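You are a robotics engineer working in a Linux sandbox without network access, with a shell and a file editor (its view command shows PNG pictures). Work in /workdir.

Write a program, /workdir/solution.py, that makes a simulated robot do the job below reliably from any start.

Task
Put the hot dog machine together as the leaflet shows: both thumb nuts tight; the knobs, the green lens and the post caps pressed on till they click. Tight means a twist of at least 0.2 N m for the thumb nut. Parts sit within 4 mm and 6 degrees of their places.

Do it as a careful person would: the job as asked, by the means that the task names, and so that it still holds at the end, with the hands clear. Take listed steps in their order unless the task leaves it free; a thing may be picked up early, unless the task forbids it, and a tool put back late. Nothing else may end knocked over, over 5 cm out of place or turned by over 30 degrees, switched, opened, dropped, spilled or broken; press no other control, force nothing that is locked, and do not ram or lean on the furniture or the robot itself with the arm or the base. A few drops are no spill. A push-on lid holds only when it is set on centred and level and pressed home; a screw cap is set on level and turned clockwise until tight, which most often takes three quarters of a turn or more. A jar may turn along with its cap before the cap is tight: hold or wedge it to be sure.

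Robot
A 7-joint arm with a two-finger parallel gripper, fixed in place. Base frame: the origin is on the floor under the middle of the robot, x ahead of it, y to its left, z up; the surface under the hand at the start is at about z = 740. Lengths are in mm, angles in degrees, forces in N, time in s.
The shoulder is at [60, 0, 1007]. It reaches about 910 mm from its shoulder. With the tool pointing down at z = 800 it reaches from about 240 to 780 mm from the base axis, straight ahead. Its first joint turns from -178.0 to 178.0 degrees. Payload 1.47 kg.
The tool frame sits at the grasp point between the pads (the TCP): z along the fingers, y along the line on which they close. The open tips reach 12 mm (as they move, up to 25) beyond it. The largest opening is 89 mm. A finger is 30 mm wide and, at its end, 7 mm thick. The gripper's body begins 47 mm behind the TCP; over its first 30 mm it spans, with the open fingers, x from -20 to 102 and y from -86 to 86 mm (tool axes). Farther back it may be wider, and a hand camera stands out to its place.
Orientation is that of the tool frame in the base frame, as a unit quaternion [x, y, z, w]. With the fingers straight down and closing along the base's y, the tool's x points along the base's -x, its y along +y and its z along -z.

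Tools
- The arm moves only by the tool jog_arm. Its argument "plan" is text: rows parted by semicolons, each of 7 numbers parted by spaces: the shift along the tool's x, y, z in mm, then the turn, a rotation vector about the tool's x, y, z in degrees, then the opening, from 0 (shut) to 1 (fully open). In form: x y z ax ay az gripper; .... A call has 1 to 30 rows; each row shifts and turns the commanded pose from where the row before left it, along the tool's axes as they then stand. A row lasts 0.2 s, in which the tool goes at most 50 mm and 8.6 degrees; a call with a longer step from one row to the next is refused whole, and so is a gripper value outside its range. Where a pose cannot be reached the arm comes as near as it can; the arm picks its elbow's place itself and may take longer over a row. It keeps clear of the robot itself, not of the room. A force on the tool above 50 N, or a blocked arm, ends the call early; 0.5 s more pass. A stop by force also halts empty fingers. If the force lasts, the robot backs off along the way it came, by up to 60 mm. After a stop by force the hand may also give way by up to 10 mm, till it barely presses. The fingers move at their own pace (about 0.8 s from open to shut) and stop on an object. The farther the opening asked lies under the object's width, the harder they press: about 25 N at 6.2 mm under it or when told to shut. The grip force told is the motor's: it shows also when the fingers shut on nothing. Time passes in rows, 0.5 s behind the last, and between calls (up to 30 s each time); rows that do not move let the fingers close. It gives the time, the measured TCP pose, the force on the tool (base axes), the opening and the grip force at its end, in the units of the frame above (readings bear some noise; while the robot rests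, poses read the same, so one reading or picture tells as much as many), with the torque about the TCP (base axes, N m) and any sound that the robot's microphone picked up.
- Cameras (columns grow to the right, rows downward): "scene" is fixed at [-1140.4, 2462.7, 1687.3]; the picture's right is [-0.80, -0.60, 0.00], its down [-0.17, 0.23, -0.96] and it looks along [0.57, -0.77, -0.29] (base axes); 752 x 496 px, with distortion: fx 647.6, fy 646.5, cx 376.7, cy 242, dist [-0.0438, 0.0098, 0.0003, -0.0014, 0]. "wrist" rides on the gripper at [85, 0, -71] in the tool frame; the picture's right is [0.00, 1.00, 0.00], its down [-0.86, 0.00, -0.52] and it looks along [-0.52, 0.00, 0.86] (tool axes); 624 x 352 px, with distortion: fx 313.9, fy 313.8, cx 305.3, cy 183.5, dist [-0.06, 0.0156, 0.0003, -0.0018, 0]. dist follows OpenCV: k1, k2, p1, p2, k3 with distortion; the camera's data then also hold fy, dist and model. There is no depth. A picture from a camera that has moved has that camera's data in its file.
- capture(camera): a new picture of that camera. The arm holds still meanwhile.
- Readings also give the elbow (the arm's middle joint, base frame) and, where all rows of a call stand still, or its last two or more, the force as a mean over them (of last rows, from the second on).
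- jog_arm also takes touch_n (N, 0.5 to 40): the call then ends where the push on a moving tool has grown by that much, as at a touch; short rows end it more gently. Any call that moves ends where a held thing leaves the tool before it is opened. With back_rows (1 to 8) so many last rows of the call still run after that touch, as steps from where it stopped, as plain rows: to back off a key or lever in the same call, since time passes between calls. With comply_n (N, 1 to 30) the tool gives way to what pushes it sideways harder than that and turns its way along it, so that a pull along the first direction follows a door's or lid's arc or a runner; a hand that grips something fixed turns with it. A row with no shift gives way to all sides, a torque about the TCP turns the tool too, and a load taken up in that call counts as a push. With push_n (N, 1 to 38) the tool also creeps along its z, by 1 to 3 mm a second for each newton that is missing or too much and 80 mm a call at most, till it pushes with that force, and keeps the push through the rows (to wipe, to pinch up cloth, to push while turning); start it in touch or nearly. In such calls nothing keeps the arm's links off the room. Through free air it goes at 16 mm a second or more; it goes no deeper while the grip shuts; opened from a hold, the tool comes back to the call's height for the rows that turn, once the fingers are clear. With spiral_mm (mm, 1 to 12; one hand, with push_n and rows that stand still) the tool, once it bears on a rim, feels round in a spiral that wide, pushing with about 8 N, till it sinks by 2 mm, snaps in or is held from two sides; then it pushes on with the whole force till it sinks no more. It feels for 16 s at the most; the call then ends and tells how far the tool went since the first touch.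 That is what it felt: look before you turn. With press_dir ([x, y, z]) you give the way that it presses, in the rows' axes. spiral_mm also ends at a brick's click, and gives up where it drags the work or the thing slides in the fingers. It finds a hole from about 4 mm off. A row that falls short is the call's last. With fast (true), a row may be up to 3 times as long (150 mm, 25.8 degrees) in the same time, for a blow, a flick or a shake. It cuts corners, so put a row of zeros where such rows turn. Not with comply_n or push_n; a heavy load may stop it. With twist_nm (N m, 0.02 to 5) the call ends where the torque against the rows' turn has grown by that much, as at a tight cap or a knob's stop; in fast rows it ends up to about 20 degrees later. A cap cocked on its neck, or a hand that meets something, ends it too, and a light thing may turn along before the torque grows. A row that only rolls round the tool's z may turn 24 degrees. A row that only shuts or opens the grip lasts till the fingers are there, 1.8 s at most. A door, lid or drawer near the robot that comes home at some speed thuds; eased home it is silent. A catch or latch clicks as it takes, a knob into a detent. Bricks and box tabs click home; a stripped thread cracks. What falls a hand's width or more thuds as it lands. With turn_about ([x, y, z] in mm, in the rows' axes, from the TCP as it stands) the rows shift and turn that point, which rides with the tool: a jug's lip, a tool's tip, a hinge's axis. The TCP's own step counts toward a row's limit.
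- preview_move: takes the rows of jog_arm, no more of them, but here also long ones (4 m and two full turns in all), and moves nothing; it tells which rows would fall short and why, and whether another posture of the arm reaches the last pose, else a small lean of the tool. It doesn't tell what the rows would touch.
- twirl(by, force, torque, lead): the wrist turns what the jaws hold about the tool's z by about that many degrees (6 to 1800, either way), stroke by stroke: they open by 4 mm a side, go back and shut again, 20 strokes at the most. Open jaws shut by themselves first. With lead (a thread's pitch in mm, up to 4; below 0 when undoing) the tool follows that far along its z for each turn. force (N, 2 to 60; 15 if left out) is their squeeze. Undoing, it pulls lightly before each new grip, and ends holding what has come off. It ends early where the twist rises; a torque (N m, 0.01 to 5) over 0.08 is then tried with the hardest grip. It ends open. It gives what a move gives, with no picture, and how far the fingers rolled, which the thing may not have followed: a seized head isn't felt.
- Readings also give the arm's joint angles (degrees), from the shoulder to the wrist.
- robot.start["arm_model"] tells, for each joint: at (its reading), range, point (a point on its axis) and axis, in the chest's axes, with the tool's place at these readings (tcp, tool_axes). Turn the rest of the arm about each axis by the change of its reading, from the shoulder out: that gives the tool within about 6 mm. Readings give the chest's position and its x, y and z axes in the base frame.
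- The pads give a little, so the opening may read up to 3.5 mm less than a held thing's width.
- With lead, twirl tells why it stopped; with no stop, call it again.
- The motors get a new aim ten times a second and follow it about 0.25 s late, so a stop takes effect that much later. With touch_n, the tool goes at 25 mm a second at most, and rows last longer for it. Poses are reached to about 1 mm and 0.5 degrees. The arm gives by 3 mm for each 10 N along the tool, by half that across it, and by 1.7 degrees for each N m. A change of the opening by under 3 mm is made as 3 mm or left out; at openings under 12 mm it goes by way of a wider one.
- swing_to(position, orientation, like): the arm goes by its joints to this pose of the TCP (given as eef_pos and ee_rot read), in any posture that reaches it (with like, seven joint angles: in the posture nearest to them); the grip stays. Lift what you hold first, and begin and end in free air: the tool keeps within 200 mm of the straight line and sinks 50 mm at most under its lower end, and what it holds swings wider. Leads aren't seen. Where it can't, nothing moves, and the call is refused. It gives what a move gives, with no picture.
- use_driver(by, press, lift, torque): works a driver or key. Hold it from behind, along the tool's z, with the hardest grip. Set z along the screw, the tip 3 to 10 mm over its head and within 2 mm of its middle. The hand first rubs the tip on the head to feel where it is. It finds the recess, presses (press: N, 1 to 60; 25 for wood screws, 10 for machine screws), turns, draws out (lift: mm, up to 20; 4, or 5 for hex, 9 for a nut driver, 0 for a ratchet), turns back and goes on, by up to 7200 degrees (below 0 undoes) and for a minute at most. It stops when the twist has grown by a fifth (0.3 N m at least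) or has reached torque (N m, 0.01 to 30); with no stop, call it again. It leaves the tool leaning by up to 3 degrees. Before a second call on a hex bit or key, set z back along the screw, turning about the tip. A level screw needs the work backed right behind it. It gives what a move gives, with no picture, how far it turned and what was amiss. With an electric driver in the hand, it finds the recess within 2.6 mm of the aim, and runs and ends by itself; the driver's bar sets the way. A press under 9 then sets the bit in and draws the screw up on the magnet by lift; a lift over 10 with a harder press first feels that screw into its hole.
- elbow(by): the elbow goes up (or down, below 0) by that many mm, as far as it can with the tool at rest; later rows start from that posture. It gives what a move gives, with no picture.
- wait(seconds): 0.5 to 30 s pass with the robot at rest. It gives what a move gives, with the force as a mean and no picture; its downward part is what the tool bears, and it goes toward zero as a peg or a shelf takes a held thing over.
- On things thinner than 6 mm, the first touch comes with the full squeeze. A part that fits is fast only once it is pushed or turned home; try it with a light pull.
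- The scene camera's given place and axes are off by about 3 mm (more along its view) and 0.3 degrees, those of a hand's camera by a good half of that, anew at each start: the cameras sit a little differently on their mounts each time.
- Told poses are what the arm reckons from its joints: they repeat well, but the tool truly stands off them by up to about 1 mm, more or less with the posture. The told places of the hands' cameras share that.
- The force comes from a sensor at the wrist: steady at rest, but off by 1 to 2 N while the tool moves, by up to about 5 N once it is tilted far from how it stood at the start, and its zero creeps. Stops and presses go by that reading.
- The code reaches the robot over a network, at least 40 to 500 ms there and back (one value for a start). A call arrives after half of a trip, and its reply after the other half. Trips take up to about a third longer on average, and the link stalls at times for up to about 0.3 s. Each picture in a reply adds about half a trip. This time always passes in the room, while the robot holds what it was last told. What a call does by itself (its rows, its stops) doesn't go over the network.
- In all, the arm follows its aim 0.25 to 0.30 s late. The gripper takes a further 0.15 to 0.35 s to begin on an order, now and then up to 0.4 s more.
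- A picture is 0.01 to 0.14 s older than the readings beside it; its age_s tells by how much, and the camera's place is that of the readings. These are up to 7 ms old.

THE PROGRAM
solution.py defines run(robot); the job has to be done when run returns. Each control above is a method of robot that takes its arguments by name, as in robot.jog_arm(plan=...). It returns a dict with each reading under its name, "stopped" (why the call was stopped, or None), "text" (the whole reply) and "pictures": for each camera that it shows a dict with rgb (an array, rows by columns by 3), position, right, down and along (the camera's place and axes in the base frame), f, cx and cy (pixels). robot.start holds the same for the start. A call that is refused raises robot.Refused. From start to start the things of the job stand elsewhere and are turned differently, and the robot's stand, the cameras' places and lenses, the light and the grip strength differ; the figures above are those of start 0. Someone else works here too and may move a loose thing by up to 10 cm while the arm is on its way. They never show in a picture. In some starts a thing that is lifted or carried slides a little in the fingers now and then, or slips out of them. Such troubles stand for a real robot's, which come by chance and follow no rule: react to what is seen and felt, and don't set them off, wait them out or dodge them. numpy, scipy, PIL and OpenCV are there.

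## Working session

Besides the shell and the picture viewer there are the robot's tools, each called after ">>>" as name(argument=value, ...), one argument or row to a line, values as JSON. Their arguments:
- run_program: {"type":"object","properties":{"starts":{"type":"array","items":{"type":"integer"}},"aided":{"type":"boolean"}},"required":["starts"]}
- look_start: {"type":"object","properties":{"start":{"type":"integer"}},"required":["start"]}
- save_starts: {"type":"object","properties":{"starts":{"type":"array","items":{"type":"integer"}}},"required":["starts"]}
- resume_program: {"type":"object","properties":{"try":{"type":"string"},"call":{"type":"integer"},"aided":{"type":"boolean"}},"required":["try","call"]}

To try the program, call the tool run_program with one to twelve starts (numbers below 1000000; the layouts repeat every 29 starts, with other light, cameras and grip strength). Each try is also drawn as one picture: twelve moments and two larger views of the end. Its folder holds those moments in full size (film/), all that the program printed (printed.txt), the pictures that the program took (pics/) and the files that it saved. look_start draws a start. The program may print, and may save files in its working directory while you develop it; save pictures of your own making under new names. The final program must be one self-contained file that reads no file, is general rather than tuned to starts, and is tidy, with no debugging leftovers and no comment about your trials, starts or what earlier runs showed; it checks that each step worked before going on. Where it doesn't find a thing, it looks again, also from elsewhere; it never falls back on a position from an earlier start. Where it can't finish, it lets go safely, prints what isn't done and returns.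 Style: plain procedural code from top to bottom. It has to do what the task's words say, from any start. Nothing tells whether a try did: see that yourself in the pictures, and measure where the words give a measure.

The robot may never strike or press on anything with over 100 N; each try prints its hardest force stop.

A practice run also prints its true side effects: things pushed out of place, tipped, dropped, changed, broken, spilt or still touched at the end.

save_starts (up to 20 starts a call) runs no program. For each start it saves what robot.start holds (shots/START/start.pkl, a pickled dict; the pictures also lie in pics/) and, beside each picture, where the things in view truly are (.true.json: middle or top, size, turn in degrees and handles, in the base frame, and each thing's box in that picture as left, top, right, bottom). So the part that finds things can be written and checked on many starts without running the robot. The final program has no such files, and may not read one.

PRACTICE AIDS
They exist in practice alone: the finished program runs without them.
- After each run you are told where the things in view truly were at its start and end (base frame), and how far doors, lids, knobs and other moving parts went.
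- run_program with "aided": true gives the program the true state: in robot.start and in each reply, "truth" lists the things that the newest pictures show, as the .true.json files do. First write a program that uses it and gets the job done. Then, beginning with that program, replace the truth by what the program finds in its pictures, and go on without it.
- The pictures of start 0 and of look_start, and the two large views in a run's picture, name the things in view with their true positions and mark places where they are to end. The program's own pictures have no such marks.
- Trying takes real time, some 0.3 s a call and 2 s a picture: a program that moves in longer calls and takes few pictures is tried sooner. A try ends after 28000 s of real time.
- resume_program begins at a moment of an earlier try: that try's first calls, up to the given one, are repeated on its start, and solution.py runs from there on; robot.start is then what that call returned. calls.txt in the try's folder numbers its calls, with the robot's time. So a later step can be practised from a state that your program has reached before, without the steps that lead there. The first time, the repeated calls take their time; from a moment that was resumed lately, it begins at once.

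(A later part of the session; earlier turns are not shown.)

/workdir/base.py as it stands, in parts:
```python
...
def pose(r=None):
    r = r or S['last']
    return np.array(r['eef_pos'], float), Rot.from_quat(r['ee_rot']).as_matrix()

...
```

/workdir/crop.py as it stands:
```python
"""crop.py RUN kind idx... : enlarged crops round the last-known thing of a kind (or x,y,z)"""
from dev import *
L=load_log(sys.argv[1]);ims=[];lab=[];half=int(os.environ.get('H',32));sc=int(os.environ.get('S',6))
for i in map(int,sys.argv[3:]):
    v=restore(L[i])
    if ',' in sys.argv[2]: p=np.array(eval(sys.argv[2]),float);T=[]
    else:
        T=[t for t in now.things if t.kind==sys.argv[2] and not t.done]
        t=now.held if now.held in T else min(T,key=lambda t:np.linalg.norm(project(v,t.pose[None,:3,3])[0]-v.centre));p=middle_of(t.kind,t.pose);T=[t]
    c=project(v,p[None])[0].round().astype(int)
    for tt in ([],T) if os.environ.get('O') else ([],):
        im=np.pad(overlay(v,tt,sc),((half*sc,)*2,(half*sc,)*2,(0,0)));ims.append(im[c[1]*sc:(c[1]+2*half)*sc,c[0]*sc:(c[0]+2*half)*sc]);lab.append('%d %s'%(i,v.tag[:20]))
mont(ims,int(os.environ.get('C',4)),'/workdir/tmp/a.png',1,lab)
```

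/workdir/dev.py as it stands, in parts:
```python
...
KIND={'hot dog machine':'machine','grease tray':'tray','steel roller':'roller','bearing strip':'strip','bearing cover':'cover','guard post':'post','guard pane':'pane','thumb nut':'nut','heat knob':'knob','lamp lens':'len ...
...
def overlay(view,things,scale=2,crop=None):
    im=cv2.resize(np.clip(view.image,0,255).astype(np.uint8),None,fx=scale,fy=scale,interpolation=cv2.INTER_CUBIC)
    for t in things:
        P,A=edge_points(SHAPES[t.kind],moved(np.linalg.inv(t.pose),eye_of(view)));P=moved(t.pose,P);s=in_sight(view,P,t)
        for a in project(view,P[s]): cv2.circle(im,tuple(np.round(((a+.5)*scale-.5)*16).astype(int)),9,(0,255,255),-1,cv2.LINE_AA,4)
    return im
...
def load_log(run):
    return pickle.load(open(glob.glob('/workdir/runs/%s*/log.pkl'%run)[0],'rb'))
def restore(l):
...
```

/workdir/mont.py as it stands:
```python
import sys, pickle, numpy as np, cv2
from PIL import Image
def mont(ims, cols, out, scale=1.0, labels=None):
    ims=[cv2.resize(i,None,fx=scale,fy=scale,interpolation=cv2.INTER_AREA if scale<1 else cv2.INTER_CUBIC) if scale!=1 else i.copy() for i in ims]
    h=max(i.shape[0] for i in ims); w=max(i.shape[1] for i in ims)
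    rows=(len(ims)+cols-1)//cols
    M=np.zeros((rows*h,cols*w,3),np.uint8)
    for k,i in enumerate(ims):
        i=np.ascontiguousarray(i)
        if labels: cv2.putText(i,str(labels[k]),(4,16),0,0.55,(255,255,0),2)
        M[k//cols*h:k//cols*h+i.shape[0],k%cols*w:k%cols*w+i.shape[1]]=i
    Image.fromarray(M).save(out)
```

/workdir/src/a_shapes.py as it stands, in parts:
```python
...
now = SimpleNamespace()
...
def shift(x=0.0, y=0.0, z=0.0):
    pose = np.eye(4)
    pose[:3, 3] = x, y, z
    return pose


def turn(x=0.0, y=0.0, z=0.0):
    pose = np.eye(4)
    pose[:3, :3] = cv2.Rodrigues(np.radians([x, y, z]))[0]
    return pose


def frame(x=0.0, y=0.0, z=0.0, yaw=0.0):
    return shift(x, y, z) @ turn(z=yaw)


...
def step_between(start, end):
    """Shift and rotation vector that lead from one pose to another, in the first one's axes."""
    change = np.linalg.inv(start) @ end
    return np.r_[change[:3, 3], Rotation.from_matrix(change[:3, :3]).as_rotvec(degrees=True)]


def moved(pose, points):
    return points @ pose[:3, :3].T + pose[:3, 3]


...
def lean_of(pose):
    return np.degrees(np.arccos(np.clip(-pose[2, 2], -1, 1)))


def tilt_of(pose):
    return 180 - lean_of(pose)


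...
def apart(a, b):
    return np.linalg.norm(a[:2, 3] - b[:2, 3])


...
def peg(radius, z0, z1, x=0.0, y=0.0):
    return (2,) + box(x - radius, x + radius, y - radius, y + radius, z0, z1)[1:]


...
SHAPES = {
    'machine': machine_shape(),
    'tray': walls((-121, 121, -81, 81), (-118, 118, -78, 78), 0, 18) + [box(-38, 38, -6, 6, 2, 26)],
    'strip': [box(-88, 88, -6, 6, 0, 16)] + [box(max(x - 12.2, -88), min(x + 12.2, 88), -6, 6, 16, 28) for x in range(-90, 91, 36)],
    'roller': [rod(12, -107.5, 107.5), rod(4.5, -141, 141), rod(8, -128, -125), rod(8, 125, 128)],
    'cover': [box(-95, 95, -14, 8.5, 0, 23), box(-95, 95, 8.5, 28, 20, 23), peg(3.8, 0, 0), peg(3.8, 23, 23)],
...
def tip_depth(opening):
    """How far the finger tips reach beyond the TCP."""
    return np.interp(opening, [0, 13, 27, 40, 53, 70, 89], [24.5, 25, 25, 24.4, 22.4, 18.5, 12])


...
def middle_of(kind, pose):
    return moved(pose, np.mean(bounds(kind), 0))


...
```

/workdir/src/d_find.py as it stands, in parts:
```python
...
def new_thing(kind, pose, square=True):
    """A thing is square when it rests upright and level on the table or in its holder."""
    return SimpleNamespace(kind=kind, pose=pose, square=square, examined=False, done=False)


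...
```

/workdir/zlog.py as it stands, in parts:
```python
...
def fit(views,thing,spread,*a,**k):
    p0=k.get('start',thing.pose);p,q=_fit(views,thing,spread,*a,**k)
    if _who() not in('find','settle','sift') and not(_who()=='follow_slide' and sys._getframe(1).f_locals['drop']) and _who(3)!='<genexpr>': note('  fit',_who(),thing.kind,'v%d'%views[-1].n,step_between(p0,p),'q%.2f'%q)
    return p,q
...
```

View /workdir/tmp/a.png

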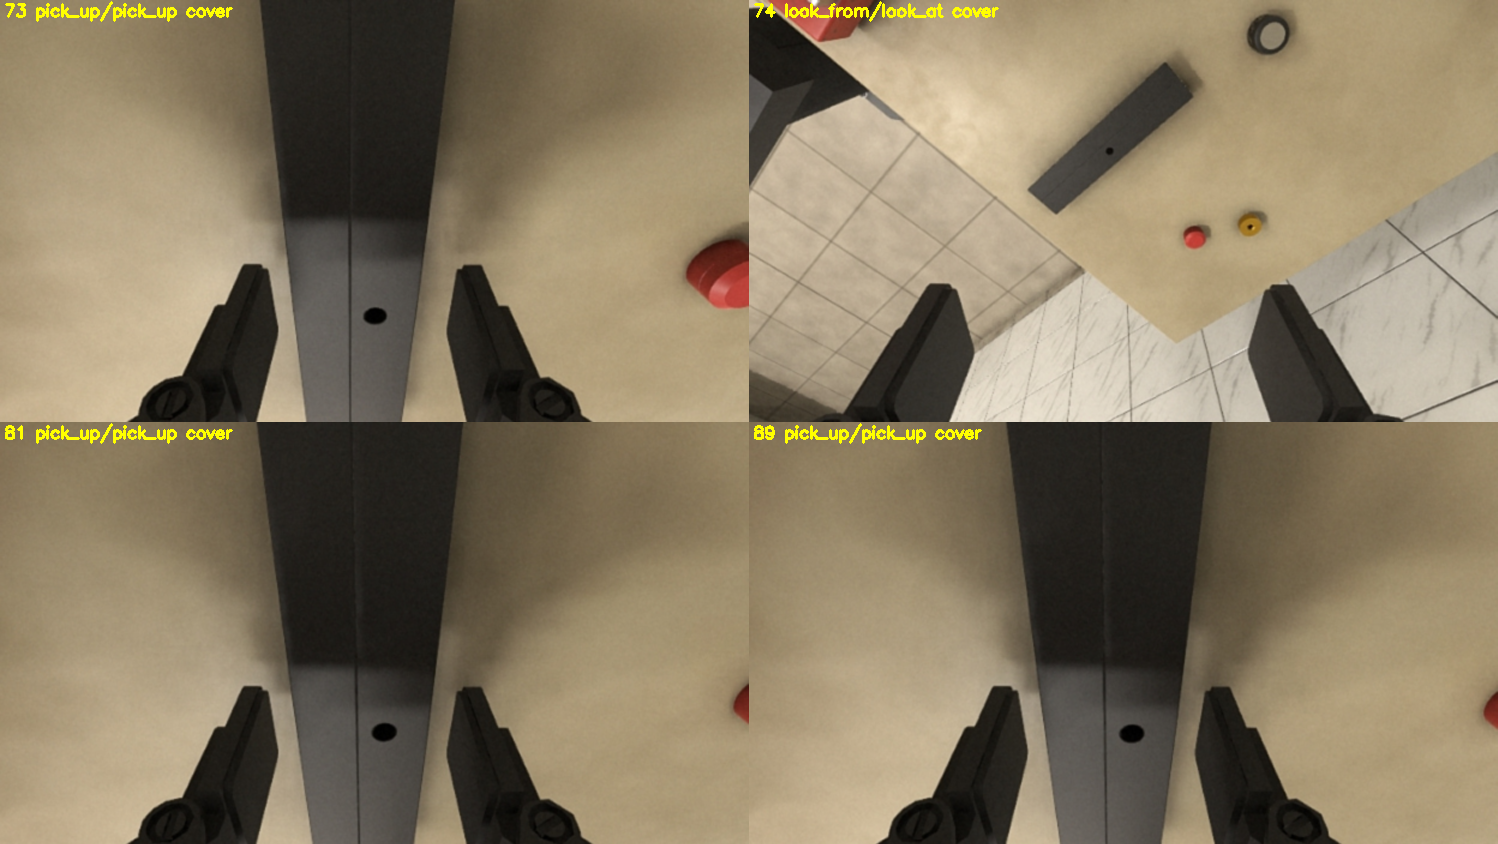

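```bash
cd /workdir && sed -i 's/t=now.held if now.held in T else/t=now.held if any(now.held is t for t in T) else/' crop.py && cat > tmp/q.py <<'E'
from dev import *
for r in ('021_start3','021_start0','021_start1','021_start24'):
    L=load_log(r)
    for i,l in enumerate(L):
        if l['tag']=='pick_up/pick_up cover':
            v=restore(l);t=min([t for t in now.things if t.kind=='cover' and not t.done],key=lambda t:apart(t.pose,v.tool))
            print(r,i,'tip z %.1f'%(v.tool[2,3]-tip_depth(42)-740),moved(np.linalg.inv(t.pose),v.tool[:3,3]),'lean %.1f'%lean_of(v.tool))
E
PYTHONPATH=. python3 tmp/q.py; H=36 S=5 python3 crop.py 021_start3 nut 99 100 107 108 109 && cp tmp/a.png tmp/c.png && H=36 S=5 python3 crop.py 021_start3 247,-255,747 104 105 106
```

```text
Traceback (most recent call last):
  File "/workdir/tmp/q.py", line 1, in <module>
    from dev import *
  File "/workdir/dev.py", line 3, in <module>
    for _f in sorted(glob.glob('/workdir/src/[a-y]_*.py')): exec(compile(open(_f).read(),_f,'exec'))
                                                            ~~~~^^^^^^^^^^^^^^^^^^^^^^^^^^^^^^^^^^^^
  File "/workdir/src/a_shapes.py", line 9, in <module>
    import cv2
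ModuleNotFoundError: No module named 'cv2'
```

View /workdir/tmp/c.png

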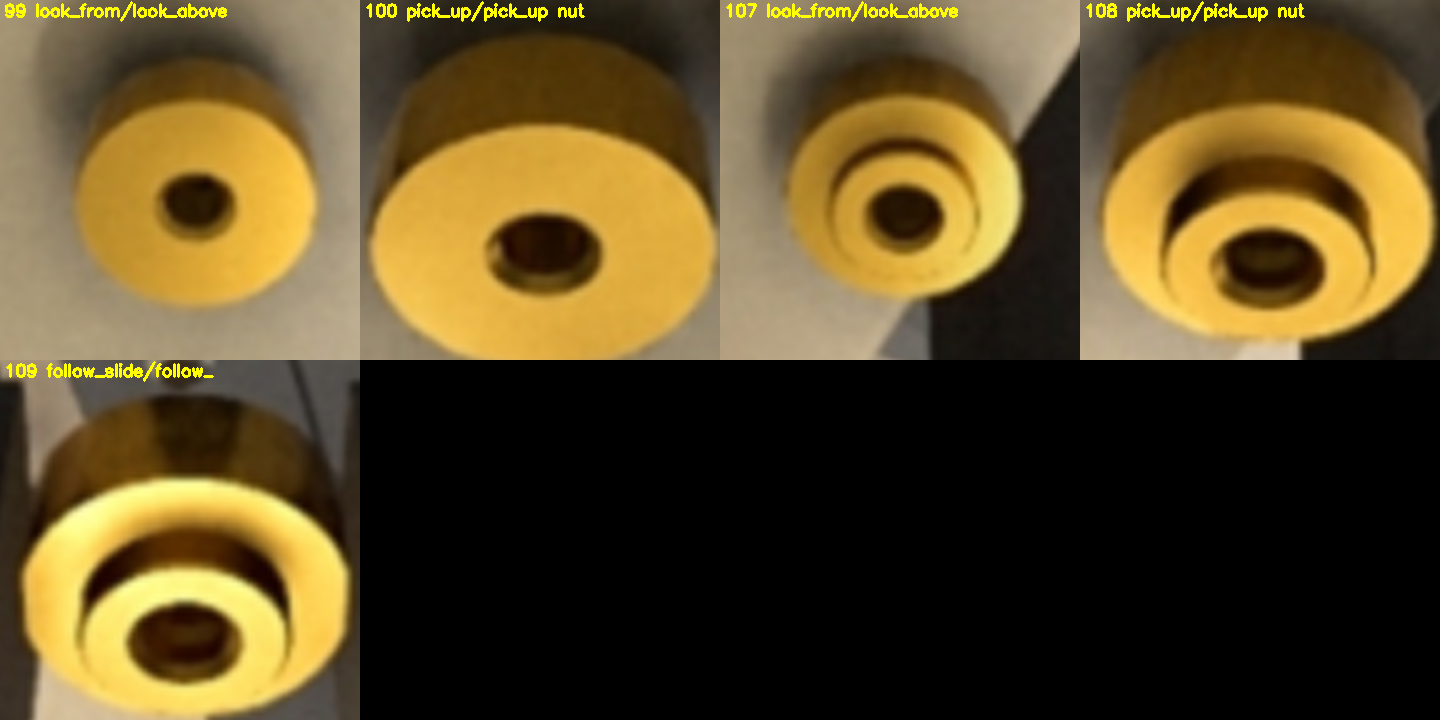

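View /workdir/tmp/a.png

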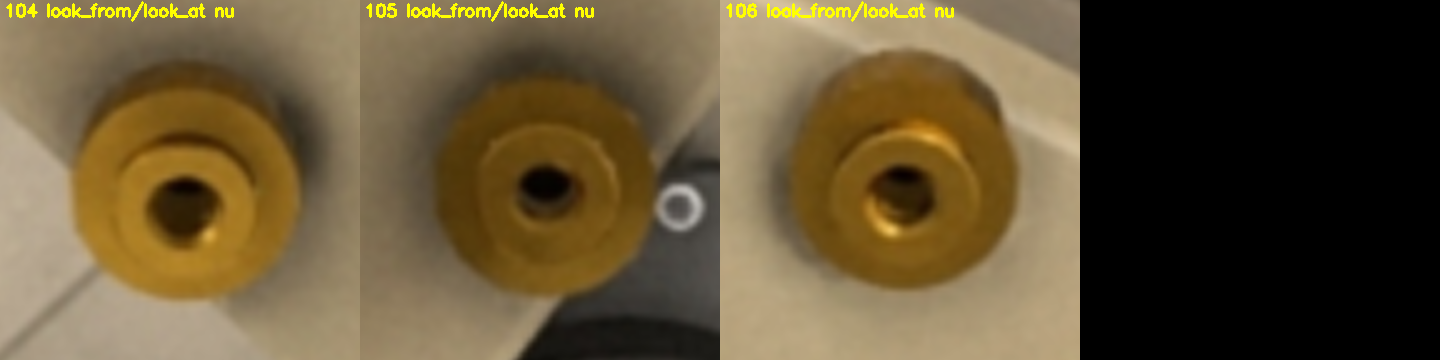

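```bash
cd /workdir && cp tmp/q.py q.py && python3 q.py; cat > q2.py <<'E'
from dev import *
L=load_log('021_start3');V=[restore(L[i]) for i in (104,105,106,107,108)]
now.things=[t for t in now.things if t.kind!='nut' and t.kind!='stand']
res=[]
for H in (14,14.4):
  for rc in (7,7.5,8):
    for hc in (3,3.5,4,4.5):
      for R in (12.7,13):
        SHAPES['nut']=[peg(R,hc,H),peg(rc,0,hc),peg(4,0,0),peg(4,H,H)]
        t=new_thing('nut',frame(247,-255,740+H)@turn(x=180))
        p,q=fit(V,t,[3,3,0,0,0,0],(5,3,2,1.5));res.append((q,H,rc,hc,R))
print(np.array(sorted(res)[::-1][:8]))
E
python3 q2.py
```

```text
021_start3 69 tip z 14.2 [-0.16  6.78 38.3 ] lean 0.2
021_start3 73 tip z 20.5 [ 8.33  4.8  44.6 ] lean 0.6
021_start3 81 tip z 14.8 [ 0.27  7.2  38.9 ] lean 0.2
021_start3 89 tip z 15.1 [ 0.56  7.07 39.2 ] lean 0.1
021_start3 97 tip z 15.2 [ 0.27  7.48 39.3 ] lean 0.2
021_start0 46 tip z 14.3 [-0.02  6.39 38.4 ] lean 0.1
021_start0 49 tip z 14.0 [-0.14  7.4  38.1 ] lean 0.1
021_start1 37 tip z 14.2 [ 0.45  6.64 38.3 ] lean 0.2
021_start1 40 tip z 14.5 [-0.31  6.45 38.6 ] lean 0.1
021_start24 45 tip z 14.2 [ 0.57  7.24 38.3 ] lean 0.2
021_start24 55 tip z 14.9 [-0.36  7.19 39.  ] lean 0.2
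[[ 0.84 14.4   8.    4.   12.7 ]
 [ 0.83 14.4   8.    4.5  12.7 ]
 [ 0.82 14.    8.    4.   12.7 ]
 [ 0.8  14.    8.    3.5  12.7 ]
 [ 0.79 14.4   8.    3.5  12.7 ]
 [ 0.78 14.4   7.5   4.   12.7 ]
 [ 0.78 14.    8.    4.5  12.7 ]
 [ 0.77 14.    7.5   4.   12.7 ]]
```

```bash
cd /workdir && cat > q3.py <<'E'
from dev import *
L=load_log('021_start3');v=restore(L[22]);print([t for t in v.truth if 'strip' in t['name']]);print(now.held.pose.round(2), middle_of('strip',now.held.pose))
pads=v.tool@shift(z=tip_depth(12)-8);ims=[overlay(v,[],1.2)];lab=['raw']
for drop in (0,4,8):
    p,q=fit([v],now.held,[2,0,2,0,3,0],(5,3,2,1.5),start=shift(z=-drop)@v.tool@now.grasp,pivot=pads);print(drop,step_between(v.tool@now.grasp,p),q,middle_of('strip',p))
    old=now.held.pose;now.held.pose=p;ims.append(overlay(v,[now.held],1.2));now.held.pose=old;lab.append(str(drop))
mont(ims,2,'/workdir/tmp/a.png',1,lab)
E
python3 q3.py
```

```text
[{'name': 'bearing strip', 'centre': [354.0, 496.0, 754.0], 'size': [12.0, 176.0, 28.0], 'yaw': 88.0, 'tilt': 0, 'foot_top_z': [740.0, 768.0]}, {'name': 'bearing strip', 'centre': [431.0, 136.0, 850.0], 'size': [12.0, 176.0, 28.0], 'yaw': 90.0, 'tilt': 4, 'foot_top_z': [830.0, 870.0]}]
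[[  1.    -0.01  -0.   431.62]
 [  0.01   1.     0.   136.75]
 [  0.    -0.     1.   840.56]
 [  0.     0.     0.     1.  ]] [431.6  136.75 854.56]
0 [ 0.86 -0.   -1.67  0.   -2.23  0.  ] 0.45323741007194246 [431.91 136.76 852.88]
4 [-0.48  0.   -3.91 -0.    0.29 -0.  ] 0.4861111111111111 [431.19 136.75 850.65]
8 [-1.08  0.   -6.96 -0.    0.29 -0.  ] 0.5878378378378378 [430.6  136.74 847.6 ]
```

View /workdir/tmp/a.png

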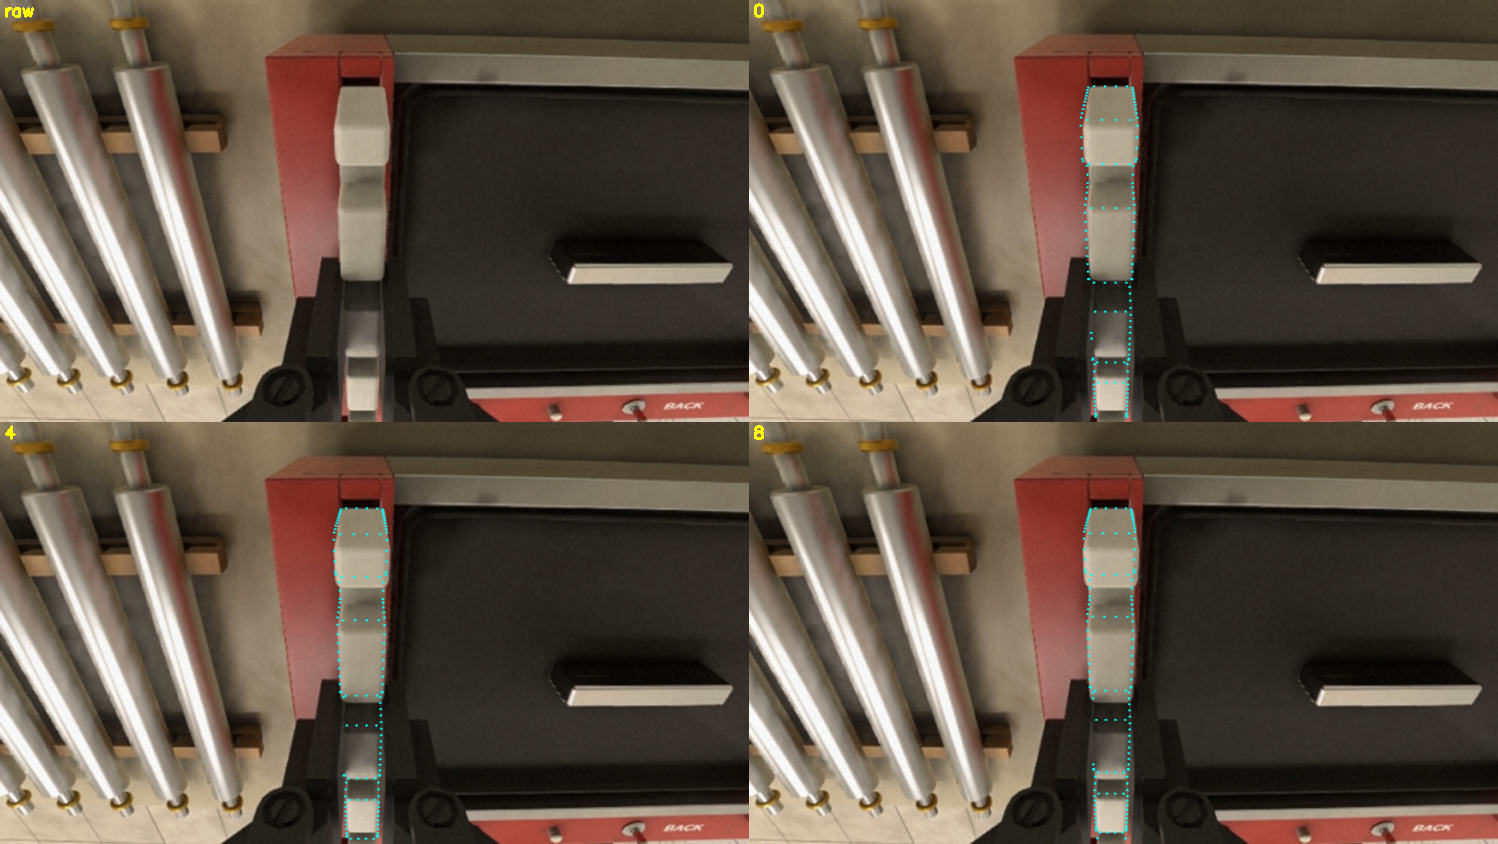

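```bash
cd /workdir && cat > q3.py <<'E'
from dev import *
import itertools
for run in sorted(glob.glob('runs/02[01]_start*')):
  L=load_log(run.split('/')[1])
  for i,l in enumerate(L):
    if not l['tag'].startswith('follow_slide'): continue
    v=restore(l);k=now.held.kind
    T=[t for t in v.truth or [] if KIND.get(t['name'])==k and np.linalg.norm(t['centre']-middle_of(k,now.held.pose))<25]
    if not T: continue
    t=T[0];w=l['opening']
    pads=v.tool@shift(z=tip_depth(w)-8);o=[];t0=time.time()
    for drop,tip in itertools.product((0,4,8),(0,-4,4)):
        st=shift(z=-drop)@pads@turn(y=tip)@np.linalg.inv(pads)@v.tool@now.grasp
        p,q=fit([v],now.held,[2,0,2,0,3,0],(5,3,2,1.5),start=st,pivot=pads);o.append((q-0.1*(drop>0 or tip!=0),q,drop,tip,p))
    b=max(o,key=lambda x:x[0]);old=max([x for x in o if x[3]==0],key=lambda x:x[0])
    print(run[5:],i,k,'truth d',(t['centre']-middle_of(k,now.held.pose)).round(1),t['tilt'],'| new err',(t['centre']-middle_of(k,b[4])).round(1),'tilt %.1f q%.2f'%(tilt_of(b[4]),b[1]),b[2:4],'| old',(t['centre']-middle_of(k,old[4])).round(1) if old is not b else '')
print(time.time()-t0)
E
python3 q3.py
```

```text
020_start0 22 strip truth d [ 0.2  0.  -3. ] 2 | new err [0.2 0.  0.2] tilt 2.1 q0.68 (0, 0) | old 
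020_start1 22 strip truth d [ 0.2 -0.2 -0.5] 0 | new err [ 0.6 -0.1 -0. ] tilt 0.4 q0.66 (0, 0) | old 
020_start1 25 strip truth d [ 1.  -0.  -0.6] 0 | new err [ 1.3  0.  -0.3] tilt 0.3 q0.71 (0, 0) | old 
020_start1 26 strip truth d [0.3 0.1 0.1] 0 | new err [1.  0.1 0.4] tilt 0.7 q0.76 (0, 0) | old 
020_start1 44 cover truth d [0.5 0.1 0.2] 0 | new err [0.3 0.1 0.4] tilt 0.4 q0.80 (0, 0) | old 
020_start1 55 cover truth d [ 0.6 -0.5 -0.4] 0 | new err [ 0.9 -0.4  0.1] tilt 0.2 q0.77 (0, 0) | old 
020_start1 56 cover truth d [ -0.5   2.2 -23.2] 0 | new err [ -0.2   2.2 -22.8] tilt 0.3 q0.82 (0, 0) | old 
020_start1 57 cover truth d [ 0.7 -0.2  0. ] 0 | new err [ 1.1 -0.2  0.4] tilt 0.4 q0.84 (0, 0) | old 
020_start1 58 cover truth d [  1.3   2.5 -22.5] 0 | new err [  1.7   2.5 -22.5] tilt 0.6 q0.88 (0, 0) | old 
020_start1 59 cover truth d [-0.2  0.2  0.1] 0 | new err [0.1 0.2 0. ] tilt 0.3 q0.83 (0, 0) | old 
020_start1 60 cover truth d [ -0.1   1.2 -22.5] 0 | new err [  0.2   1.2 -22.6] tilt 0.5 q0.80 (0, 0) | old 
020_start1 66 cover truth d [-0.3  0.2 -0.2] 0 | new err [-0.   0.2  0.1] tilt 0.5 q0.76 (0, 0) | old 
020_start1 67 cover truth d [  1.1   0.4 -22.7] 1 | new err [  1.4   0.4 -22.7] tilt 1.5 q0.84 (0, 0) | old 
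020_start1 68 cover truth d [0.9 0.3 0.6] 2 | new err [1.2 0.3 1. ] tilt 2.1 q0.86 (0, 0) | old 
020_start1 69 cover truth d [  0.8   1.  -22.7] 0 | new err [  0.9   1.  -22.7] tilt 1.6 q0.83 (0, 0) | old 
020_start1 70 cover truth d [ 0.4 -0.2 -0.3] 1 | new err [ 0.6 -0.2 -0.1] tilt 1.7 q0.83 (0, 0) | old 
020_start1 71 cover truth d [  1.4   1.3 -22.2] 0 | new err [  1.5   1.3 -22.4] tilt 2.3 q0.82 (0, 0) | old 
020_start1 77 cover truth d [ 0.2  0.3 -0.3] 0 | new err [0.9 0.4 0.4] tilt 0.5 q0.72 (0, 0) | old 
020_start1 78 cover truth d [ -0.4   1.3 -23.1] 0 | new err [  0.1   1.3 -22.6] tilt 0.3 q0.80 (0, 0) | old 
020_start1 79 cover truth d [-0.2 -0.1 -0.3] 1 | new err [ 0.4 -0.1  0.3] tilt 0.3 q0.86 (0, 0) | old 
020_start1 80 cover truth d [  1.4   0.1 -22.8] 0 | new err [  2.    0.1 -22.7] tilt 0.1 q0.80 (0, 0) | old 
020_start1 81 cover truth d [ 0.8 -0.1 -0.3] 1 | new err [ 1.4 -0.1  0. ] tilt 0.7 q0.89 (0, 0) | old 
020_start1 82 cover truth d [  0.9   1.6 -22.2] 0 | new err [  1.5   1.6 -22.5] tilt 0.6 q0.89 (0, 0) | old 
020_start1 88 cover truth d [-0.2 -0.2 -0. ] 0 | new err [ 0.2 -0.1  0.4] tilt 0.1 q0.76 (0, 0) | old 
020_start1 89 cover truth d [  1.    1.1 -22.9] 0 | new err [  1.3   1.1 -22.8] tilt 0.7 q0.83 (0, 0) | old 
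020_start1 90 cover truth d [0.5 0.4 0.5] 1 | new err [0.8 0.4 0.7] tilt 0.7 q0.81 (0, 0) | old 
020_start1 91 cover truth d [  1.   -0.4 -22.7] 0 | new err [  1.3  -0.4 -22.5] tilt 1.3 q0.91 (0, 0) | old 
020_start1 92 cover truth d [ 0.9 -0.5 -0. ] 1 | new err [ 1.2 -0.5  0.2] tilt 1.3 q0.89 (0, 0) | old 
020_start1 93 cover truth d [  0.6  -0.5 -23. ] 0 | new err [  0.8  -0.4 -22.9] tilt 1.3 q0.84 (0, 0) | old 
020_start1 99 cover truth d [ 0.6 -0.1  0. ] 0 | new err [ 0.8 -0.1  0.3] tilt 0.1 q0.81 (0, 0) | old 
020_start1 100 cover truth d [  1.7   0.7 -22.6] 0 | new err [  2.    0.7 -22.6] tilt 0.1 q0.83 (0, 0) | old 
020_start1 101 cover truth d [ 0.9 -0.6  0.3] 1 | new err [ 1.1 -0.6  0.3] tilt 0.5 q0.91 (0, 0) | old 
020_start1 102 cover truth d [  1.8   0.2 -22.7] 0 | new err [  2.    0.2 -22.7] tilt 0.3 q0.84 (0, 0) | old 
020_start1 103 cover truth d [ 0.4 -0.   0.8] 0 | new err [0.6 0.  0.7] tilt 0.4 q0.77 (0, 0) | old 
020_start1 104 cover truth d [  1.7  -0.2 -22.4] 0 | new err [  2.   -0.1 -22.7] tilt 0.3 q0.94 (0, 0) | old 
020_start1 110 cover truth d [0.6 0.2 0.1] 0 | new err [1.  0.2 0.4] tilt 0.1 q0.84 (0, 0) | old 
020_start1 111 cover truth d [  1.5  -0.9 -22.5] 0 | new err [  1.7  -0.9 -22.7] tilt 0.8 q0.87 (0, 0) | old 
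020_start1 112 cover truth d [0.2 0.4 0.7] 0 | new err [0.4 0.4 0.6] tilt 0.4 q0.98 (0, 0) | old 
020_start1 113 cover truth d [  1.9   1.7 -22. ] 0 | new err [  2.2   1.7 -22.6] tilt 0.2 q0.88 (0, 0) | old 
020_start1 114 cover truth d [0.6 0.5 1.2] 1 | new err [0.8 0.5 0.5] tilt 0.3 q0.82 (0, 0) | old 
020_start1 115 cover truth d [  1.5  -0.2 -21.9] 0 | new err [  1.7  -0.2 -22.7] tilt 0.9 q0.78 (0, 0) | old 
020_start1 121 cover truth d [ 0.2 -0.5 -0.8] 0 | new err [ 0.3 -0.5 -0.6] tilt 0.0 q0.87 (0, 0) | old 
020_start1 122 cover truth d [  1.5   0.2 -22.7] 0 | new err [  1.7   0.2 -22.8] tilt 0.8 q0.80 (0, 0) | old 
020_start1 123 cover truth d [ 0.2 -0.2  0.6] 0 | new err [ 0.3 -0.2  0.5] tilt 0.8 q0.81 (0, 0) | old 
020_start1 124 cover truth d [  2.6  -0.4 -22.1] 0 | new err [  2.9  -0.4 -22.7] tilt 0.2 q0.87 (0, 0) | old 
020_start1 125 cover truth d [-0.   0.1  0.9] 1 | new err [0.2 0.1 0.2] tilt 0.1 q0.85 (0, 0) | old 
020_start1 126 cover truth d [  1.8   0.1 -22.1] 0 | new err [  2.1   0.1 -22.8] tilt 0.3 q0.87 (0, 0) | old 
020_start1 132 cover truth d [ 0.7 -0.3 -0.1] 0 | new err [ 0.6 -0.3  0.1] tilt 0.1 q0.84 (0, 0) | old 
020_start1 133 cover truth d [  0.2   1.5 -22.7] 0 | new err [  0.1   1.5 -22.7] tilt 0.4 q0.86 (0, 0) | old 
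020_start1 134 cover truth d [ 0.9 -0.  -0.5] 1 | new err [ 0.9 -0.1 -0.5] tilt 0.5 q0.90 (0, 0) | old 
020_start1 135 cover truth d [  1.   -0.3 -22.8] 0 | new err [  0.9  -0.4 -22.7] tilt 0.9 q0.90 (4, -4) | old [  0.9  -0.3 -22.7]
020_start1 136 cover truth d [0.5 0.3 0.4] 1 | new err [0.4 0.3 0.4] tilt 0.9 q0.92 (0, 0) | old 
020_start1 137 cover truth d [  1.6   0.7 -22.4] 0 | new err [  1.5   0.7 -22.6] tilt 1.1 q0.84 (0, 0) | old 
020_start1 143 cover truth d [-0.   0.4 -0.3] 0 | new err [0.4 0.5 0.1] tilt 0.2 q0.93 (0, 0) | old 
020_start1 144 cover truth d [  0.5   2.2 -22.4] 0 | new err [  0.9   2.2 -22.6] tilt 0.8 q0.85 (0, 0) | old 
020_start1 145 cover truth d [-0.1  0.3  0.1] 0 | new err [ 0.3  0.3 -0.1] tilt 0.4 q0.86 (0, 0) | old 
020_start1 146 cover truth d [  0.7   2.8 -21.3] 0 | new err [  2.2   3.1 -22.2] tilt 0.2 q0.87 (0, 0) | old 
020_start1 147 cover truth d [0.6 0.8 1. ] 4 | new err [0.6 0.8 0.6] tilt 3.5 q0.91 (0, 0) | old 
020_start1 148 cover truth d [  1.8   2.3 -21.6] 0 | new err [  2.3   2.3 -22. ] tilt 1.3 q0.87 (0, 0) | old 
020_start1 154 cover truth d [ 0.3 -0.4 -0.1] 0 | new err [ 0.8 -0.3  0.2] tilt 0.1 q0.82 (0, 0) | old 
020_start1 155 cover truth d [  1.2   1.5 -22.6] 0 | new err [  1.7   1.5 -22.7] tilt 0.1 q0.92 (0, 0) | old 
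020_start1 156 cover truth d [ 0.8 -0.3  0.9] 1 | new err [ 1.3 -0.3  0.9] tilt 0.7 q0.88 (0, 0) | old 
020_start1 157 cover truth d [ -0.1   1.5 -22.5] 0 | new err [  0.4   1.6 -22.7] tilt 0.5 q0.83 (0, 0) | old 
020_start1 158 cover truth d [0.2 0.2 0.7] 0 | new err [0.7 0.2 0.5] tilt 0.5 q0.87 (0, 0) | old 
020_start1 159 cover truth d [  1.3   0.8 -22.2] 0 | new err [  1.8   0.8 -22.6] tilt 0.8 q0.84 (0, 0) | old 
020_start24 22 strip truth d [ 0.7 -1.3 -1.6] 0 | new err [ 0.4 -1.2 -1.8] tilt 0.5 q0.61 (0, 0) | old 
020_start24 30 strip truth d [-1.  -1.2 -0.6] 0 | new err [-1.2 -1.1 -1.2] tilt 0.3 q0.54 (0, 0) | old 
020_start24 43 cover truth d [ 0.2 -0.7  0.3] 0 | new err [-0.9 -0.6  1.6] tilt 0.5 q0.74 (0, 0) | old 
020_start24 50 cover truth d [ 0.5 -0.8  0.3] 0 | new err [ 1.6 -0.9  1.2] tilt 0.6 q0.59 (0, 0) | old 
020_start3 26 strip truth d [-0.7 -0.6 -1. ] 0 | new err [-0.8 -0.6 -0.7] tilt 0.1 q0.57 (0, 0) | old 
020_start3 27 strip truth d [-0.  -0.1  0.5] 0 | new err [ 1.7 -0.   3.9] tilt 0.8 q0.66 (4, 0) | old 
020_start3 35 strip truth d [ 0.6  0.6 -9. ] 10 | new err [-0.6  0.6 -9.5] tilt 0.1 q0.51 (0, 0) | old 
020_start3 36 strip truth d [-0.6 -0.1 -5.9] 0 | new err [-0.1 -0.1 -0.5] tilt 0.7 q0.65 (0, 0) | old 
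020_start3 49 cover truth d [-1.  -0.2 -2.5] 1 | new err [ 0.2 -0.2  0.9] tilt 1.1 q0.68 (0, 0) | old 
020_start3 50 cover truth d [0.3 0.2 0.7] 0 | new err [0.1 0.2 0.7] tilt 0.7 q0.70 (0, 0) | old 
020_start3 56 cover truth d [-1.3  0.1 -0.1] 0 | new err [-1.1  0.1 -0. ] tilt 0.7 q0.87 (0, 0) | old 
020_start3 57 cover truth d [-1.2 -0.6  0.9] 0 | new err [-1.2 -0.6  0.4] tilt 0.9 q0.83 (0, 0) | old 
020_start3 58 cover truth d [-1.2 -0.4  0.4] 0 | new err [-1.4 -0.4  0.1] tilt 0.4 q0.85 (0, 0) | old 
020_start3 59 cover truth d [-1.1 -0.1  0.9] 0 | new err [-0.9 -0.   0.2] tilt 0.5 q0.86 (0, 0) | old 
020_start3 60 cover truth d [-0.9 -0.3  1.3] 0 | new err [-0.7 -0.3  0.6] tilt 0.5 q0.82 (0, 0) | old 
020_start3 61 cover truth d [-0.9 -1.2  1.6] 2 | new err [-1.2 -1.1  0.8] tilt 2.6 q0.71 (0, 0) | old 
020_start3 67 cover truth d [-0.8 -0.5 -0.2] 0 | new err [-0.9 -0.5  0.1] tilt 0.8 q0.82 (0, 0) | old 
020_start3 68 cover truth d [-0.6  0.1  0.3] 0 | new err [-0.6  0.1 -0. ] tilt 0.7 q0.72 (0, 0) | old 
020_start3 69 cover truth d [0.1 0.3 0.4] 1 | new err [0.  0.3 0.1] tilt 1.3 q0.72 (0, 0) | old 
020_start3 70 cover truth d [-0.8 -0.5  0.2] 0 | new err [-1.  -0.5 -0.1] tilt 0.6 q0.69 (0, 0) | old 
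020_start3 71 cover truth d [-0.4 -0.1  0.1] 0 | new err [-0.6 -0.1 -0.2] tilt 0.8 q0.83 (0, 0) | old 
020_start3 72 cover truth d [-0.8  0.2  0.2] 0 | new err [-0.8  0.2 -0.2] tilt 0.8 q0.75 (0, 0) | old 
020_start3 78 cover truth d [-1.  -0.5  0.1] 0 | new err [ 0.1 -0.4  1.4] tilt 0.2 q0.75 (0, 0) | old 
020_start3 79 cover truth d [-1.2  0.2  0.6] 0 | new err [-0.2  0.1  1.1] tilt 0.7 q0.72 (0, 0) | old 
020_start3 80 cover truth d [-0.5 -0.4  0.5] 0 | new err [ 0.4 -0.4  0.9] tilt 0.7 q0.66 (0, 0) | old 
020_start3 81 cover truth d [-0.5 -0.7  1.7] 0 | new err [ 0.5 -0.7  1.2] tilt 1.0 q0.70 (0, 0) | old 
020_start3 82 cover truth d [-0.1 -0.4  1. ] 0 | new err [ 1.1 -0.4  0.8] tilt 0.8 q0.72 (0, 0) | old 
020_start3 83 cover truth d [-0.8 -0.3  1.9] 0 | new err [ 0.2 -0.3  1.4] tilt 0.9 q0.67 (0, 0) | old 
020_start3 89 cover truth d [-1.   0.1  0. ] 0 | new err [0.  0.1 1.1] tilt 0.7 q0.71 (0, 0) | old 
020_start3 90 cover truth d [-0.3  0.4  0. ] 0 | new err [0.7 0.4 1. ] tilt 0.6 q0.71 (0, 0) | old 
020_start3 91 cover truth d [-0.7 -0.2  0.1] 0 | new err [ 0.4 -0.2  1.2] tilt 0.6 q0.72 (0, 0) | old 
020_start3 92 cover truth d [-0.8 -0.4  0.4] 1 | new err [ 0.2 -0.5  1. ] tilt 1.5 q0.68 (0, 0) | old 
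020_start3 93 cover truth d [-1.   0.1  0.1] 1 | new err [0.1 0.1 0.8] tilt 1.3 q0.68 (0, 0) | old 
020_start3 94 cover truth d [-0.8 -0.3  0.2] 1 | new err [ 0.2 -0.3  0.7] tilt 1.3 q0.65 (0, 0) | old 
021_start0 22 strip truth d [-0.1  0.5 -0.4] 0 | new err [0.5 0.5 0.4] tilt 0.4 q0.78 (0, 4) | old [-0.   0.5  0.5]
021_start0 23 strip truth d [0.5 0.1 0.1] 0 | new err [1.  0.1 0.4] tilt 1.1 q0.71 (0, 0) | old 
021_start0 34 strip truth d [-1.5  0.2 -0.2] 0 | new err [-1.1  0.2  0. ] tilt 0.6 q0.70 (0, 0) | old 
021_start0 47 cover truth d [-0.9 -0.   0.2] 0 | new err [-0.1 -0.   0.8] tilt 0.7 q0.74 (0, 0) | old 
021_start0 50 cover truth d [-0.7  0.5 -0.4] 0 | new err [-0.   0.5  0.4] tilt 0.3 q0.66 (0, 0) | old 
021_start0 53 nut truth d [-1.1 -0.8 -0.5] 0 | new err [-0.4  0.  -0. ] tilt 0.2 q0.70 (0, 0) | old 
021_start1 22 strip truth d [-0.5  0.4  0.6] 0 | new err [-0.2  0.4  0.8] tilt 0.4 q0.71 (0, 0) | old 
021_start1 25 strip truth d [ 0.3  0.3 -0.2] 0 | new err [0.7 0.3 0.3] tilt 0.7 q0.71 (0, 0) | old 
021_start1 38 cover truth d [-0.  -0.  -0.1] 0 | new err [0.3 0.  0.6] tilt 0.2 q0.76 (0, 0) | old 
021_start1 41 cover truth d [ 0.2 -0.4  0.5] 0 | new err [ 0.7 -0.3  0.6] tilt 0.2 q0.84 (0, 0) | old 
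021_start1 44 nut truth d [ 0.5 -0.9  0.5] 0 | new err [-0.1 -0.6 -0.2] tilt 0.1 q0.72 (0, 0) | old 
021_start24 22 strip truth d [ 1.  -0.2  0.1] 0 | new err [ 0.9 -0.2 -0.2] tilt 0.4 q0.77 (0, 0) | old 
021_start24 33 strip truth d [ 0.3 -0.5  0.2] 1 | new err [ 0.1 -0.5 -0.3] tilt 0.1 q0.53 (0, 0) | old 
021_start24 46 cover truth d [ 0.2 -0.8  0.1] 0 | new err [-0.8 -0.7  1.2] tilt 0.4 q0.75 (0, 0) | old 
021_start24 56 cover truth d [-0.3 -0.8 -0.4] 0 | new err [-0.9 -0.8  0.5] tilt 0.4 q0.60 (0, 0) | old 
021_start24 59 nut truth d [0.7 0.1 0.1] 1 | new err [1.  0.2 0. ] tilt 1.1 q0.71 (0, 0) | old 
021_start3 22 strip truth d [-0.6 -0.8 -4.6] 4 | new err [ 0.4 -0.7  2.4] tilt 0.2 q0.59 (8, 0) | old 
021_start3 45 strip truth d [-1.1  0.2 -0.2] 0 | new err [-1.   0.2  0. ] tilt 0.2 q0.51 (0, 0) | old 
021_start3 46 strip truth d [-1.  -0.  -0.3] 0 | new err [ 0.  -0.   0.5] tilt 1.1 q0.67 (0, 0) | old 
021_start3 49 strip truth d [0.2 0.3 0. ] 0 | new err [-0.4  0.3  0.3] tilt 0.2 q0.48 (0, 0) | old 
021_start3 50 strip truth d [ 0.1 -0.3 -0.3] 0 | new err [ 0.1 -0.3  0.1] tilt 0.9 q0.60 (0, 0) | old 
021_start3 70 cover truth d [-1.5 -0.9 -0.7] 0 | new err [ 0.2 -0.9  0.9] tilt 0.6 q0.67 (0, 0) | old 
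021_start3 71 cover truth d [ 0.1 -0.   1.2] 0 | new err [ 0.5 -0.   1. ] tilt 1.0 q0.70 (0, 0) | old 
021_start3 98 cover truth d [-0.8 -0.1 -0.3] 0 | new err [-1.1 -0.1 -0.6] tilt 0.6 q0.66 (0, 0) | old 
021_start3 109 nut truth d [-4.2  1.  -0.2] 180 | new err [-2.5  0.5  2.1] tilt 1.3 q0.61 (0, 0) | old 
0.2437443733215332
```

```bash
cd /workdir && cat > q.py <<'E'
from dev import *
import collections
D=collections.defaultdict(list)
for r in sys.argv[1:]:
    L=load_log(r)
    for i,l in enumerate(L):
        s=step_between(l['aim'],l['tool']);D[l['tag'].split(' ')[0]].append([np.linalg.norm(s[:3]),np.linalg.norm(s[3:])])
for k,v in D.items(): v=np.array(v);print(k,len(v),'mm',np.percentile(v[:,0],[50,80,95,100]),'deg',np.percentile(v[:,1],[50,80,95,100]))
E
python3 q.py 021_start0 021_start1 021_start24 021_start3
```

```text
look_round/find_machine 8 mm [0.5  0.64 0.81 0.88] deg [0.17 0.19 0.3  0.36]
look_round/look_over_table 36 mm [0.93 1.94 2.28 2.65] deg [0.25 0.3  0.37 0.39]
look_from/look_over_machine 28 mm [0.56 0.7  1.04 1.28] deg [0.19 0.25 0.31 0.34]
look_from/look_above 67 mm [ 0.54  0.93  1.47 10.64] deg [0.2  0.29 0.35 1.19]
pick_up/pick_up 63 mm [ 0.68  1.02  1.65 10.62] deg [0.21 0.28 0.4  1.27]
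follow_slide/follow_slide 28 mm [0.69 0.89 1.3  1.38] deg [0.19 0.29 0.73 0.89]
look_from/look_at 132 mm [ 0.54  0.74  1.21 10.35] deg [0.22 0.28 0.34 0.52]
```

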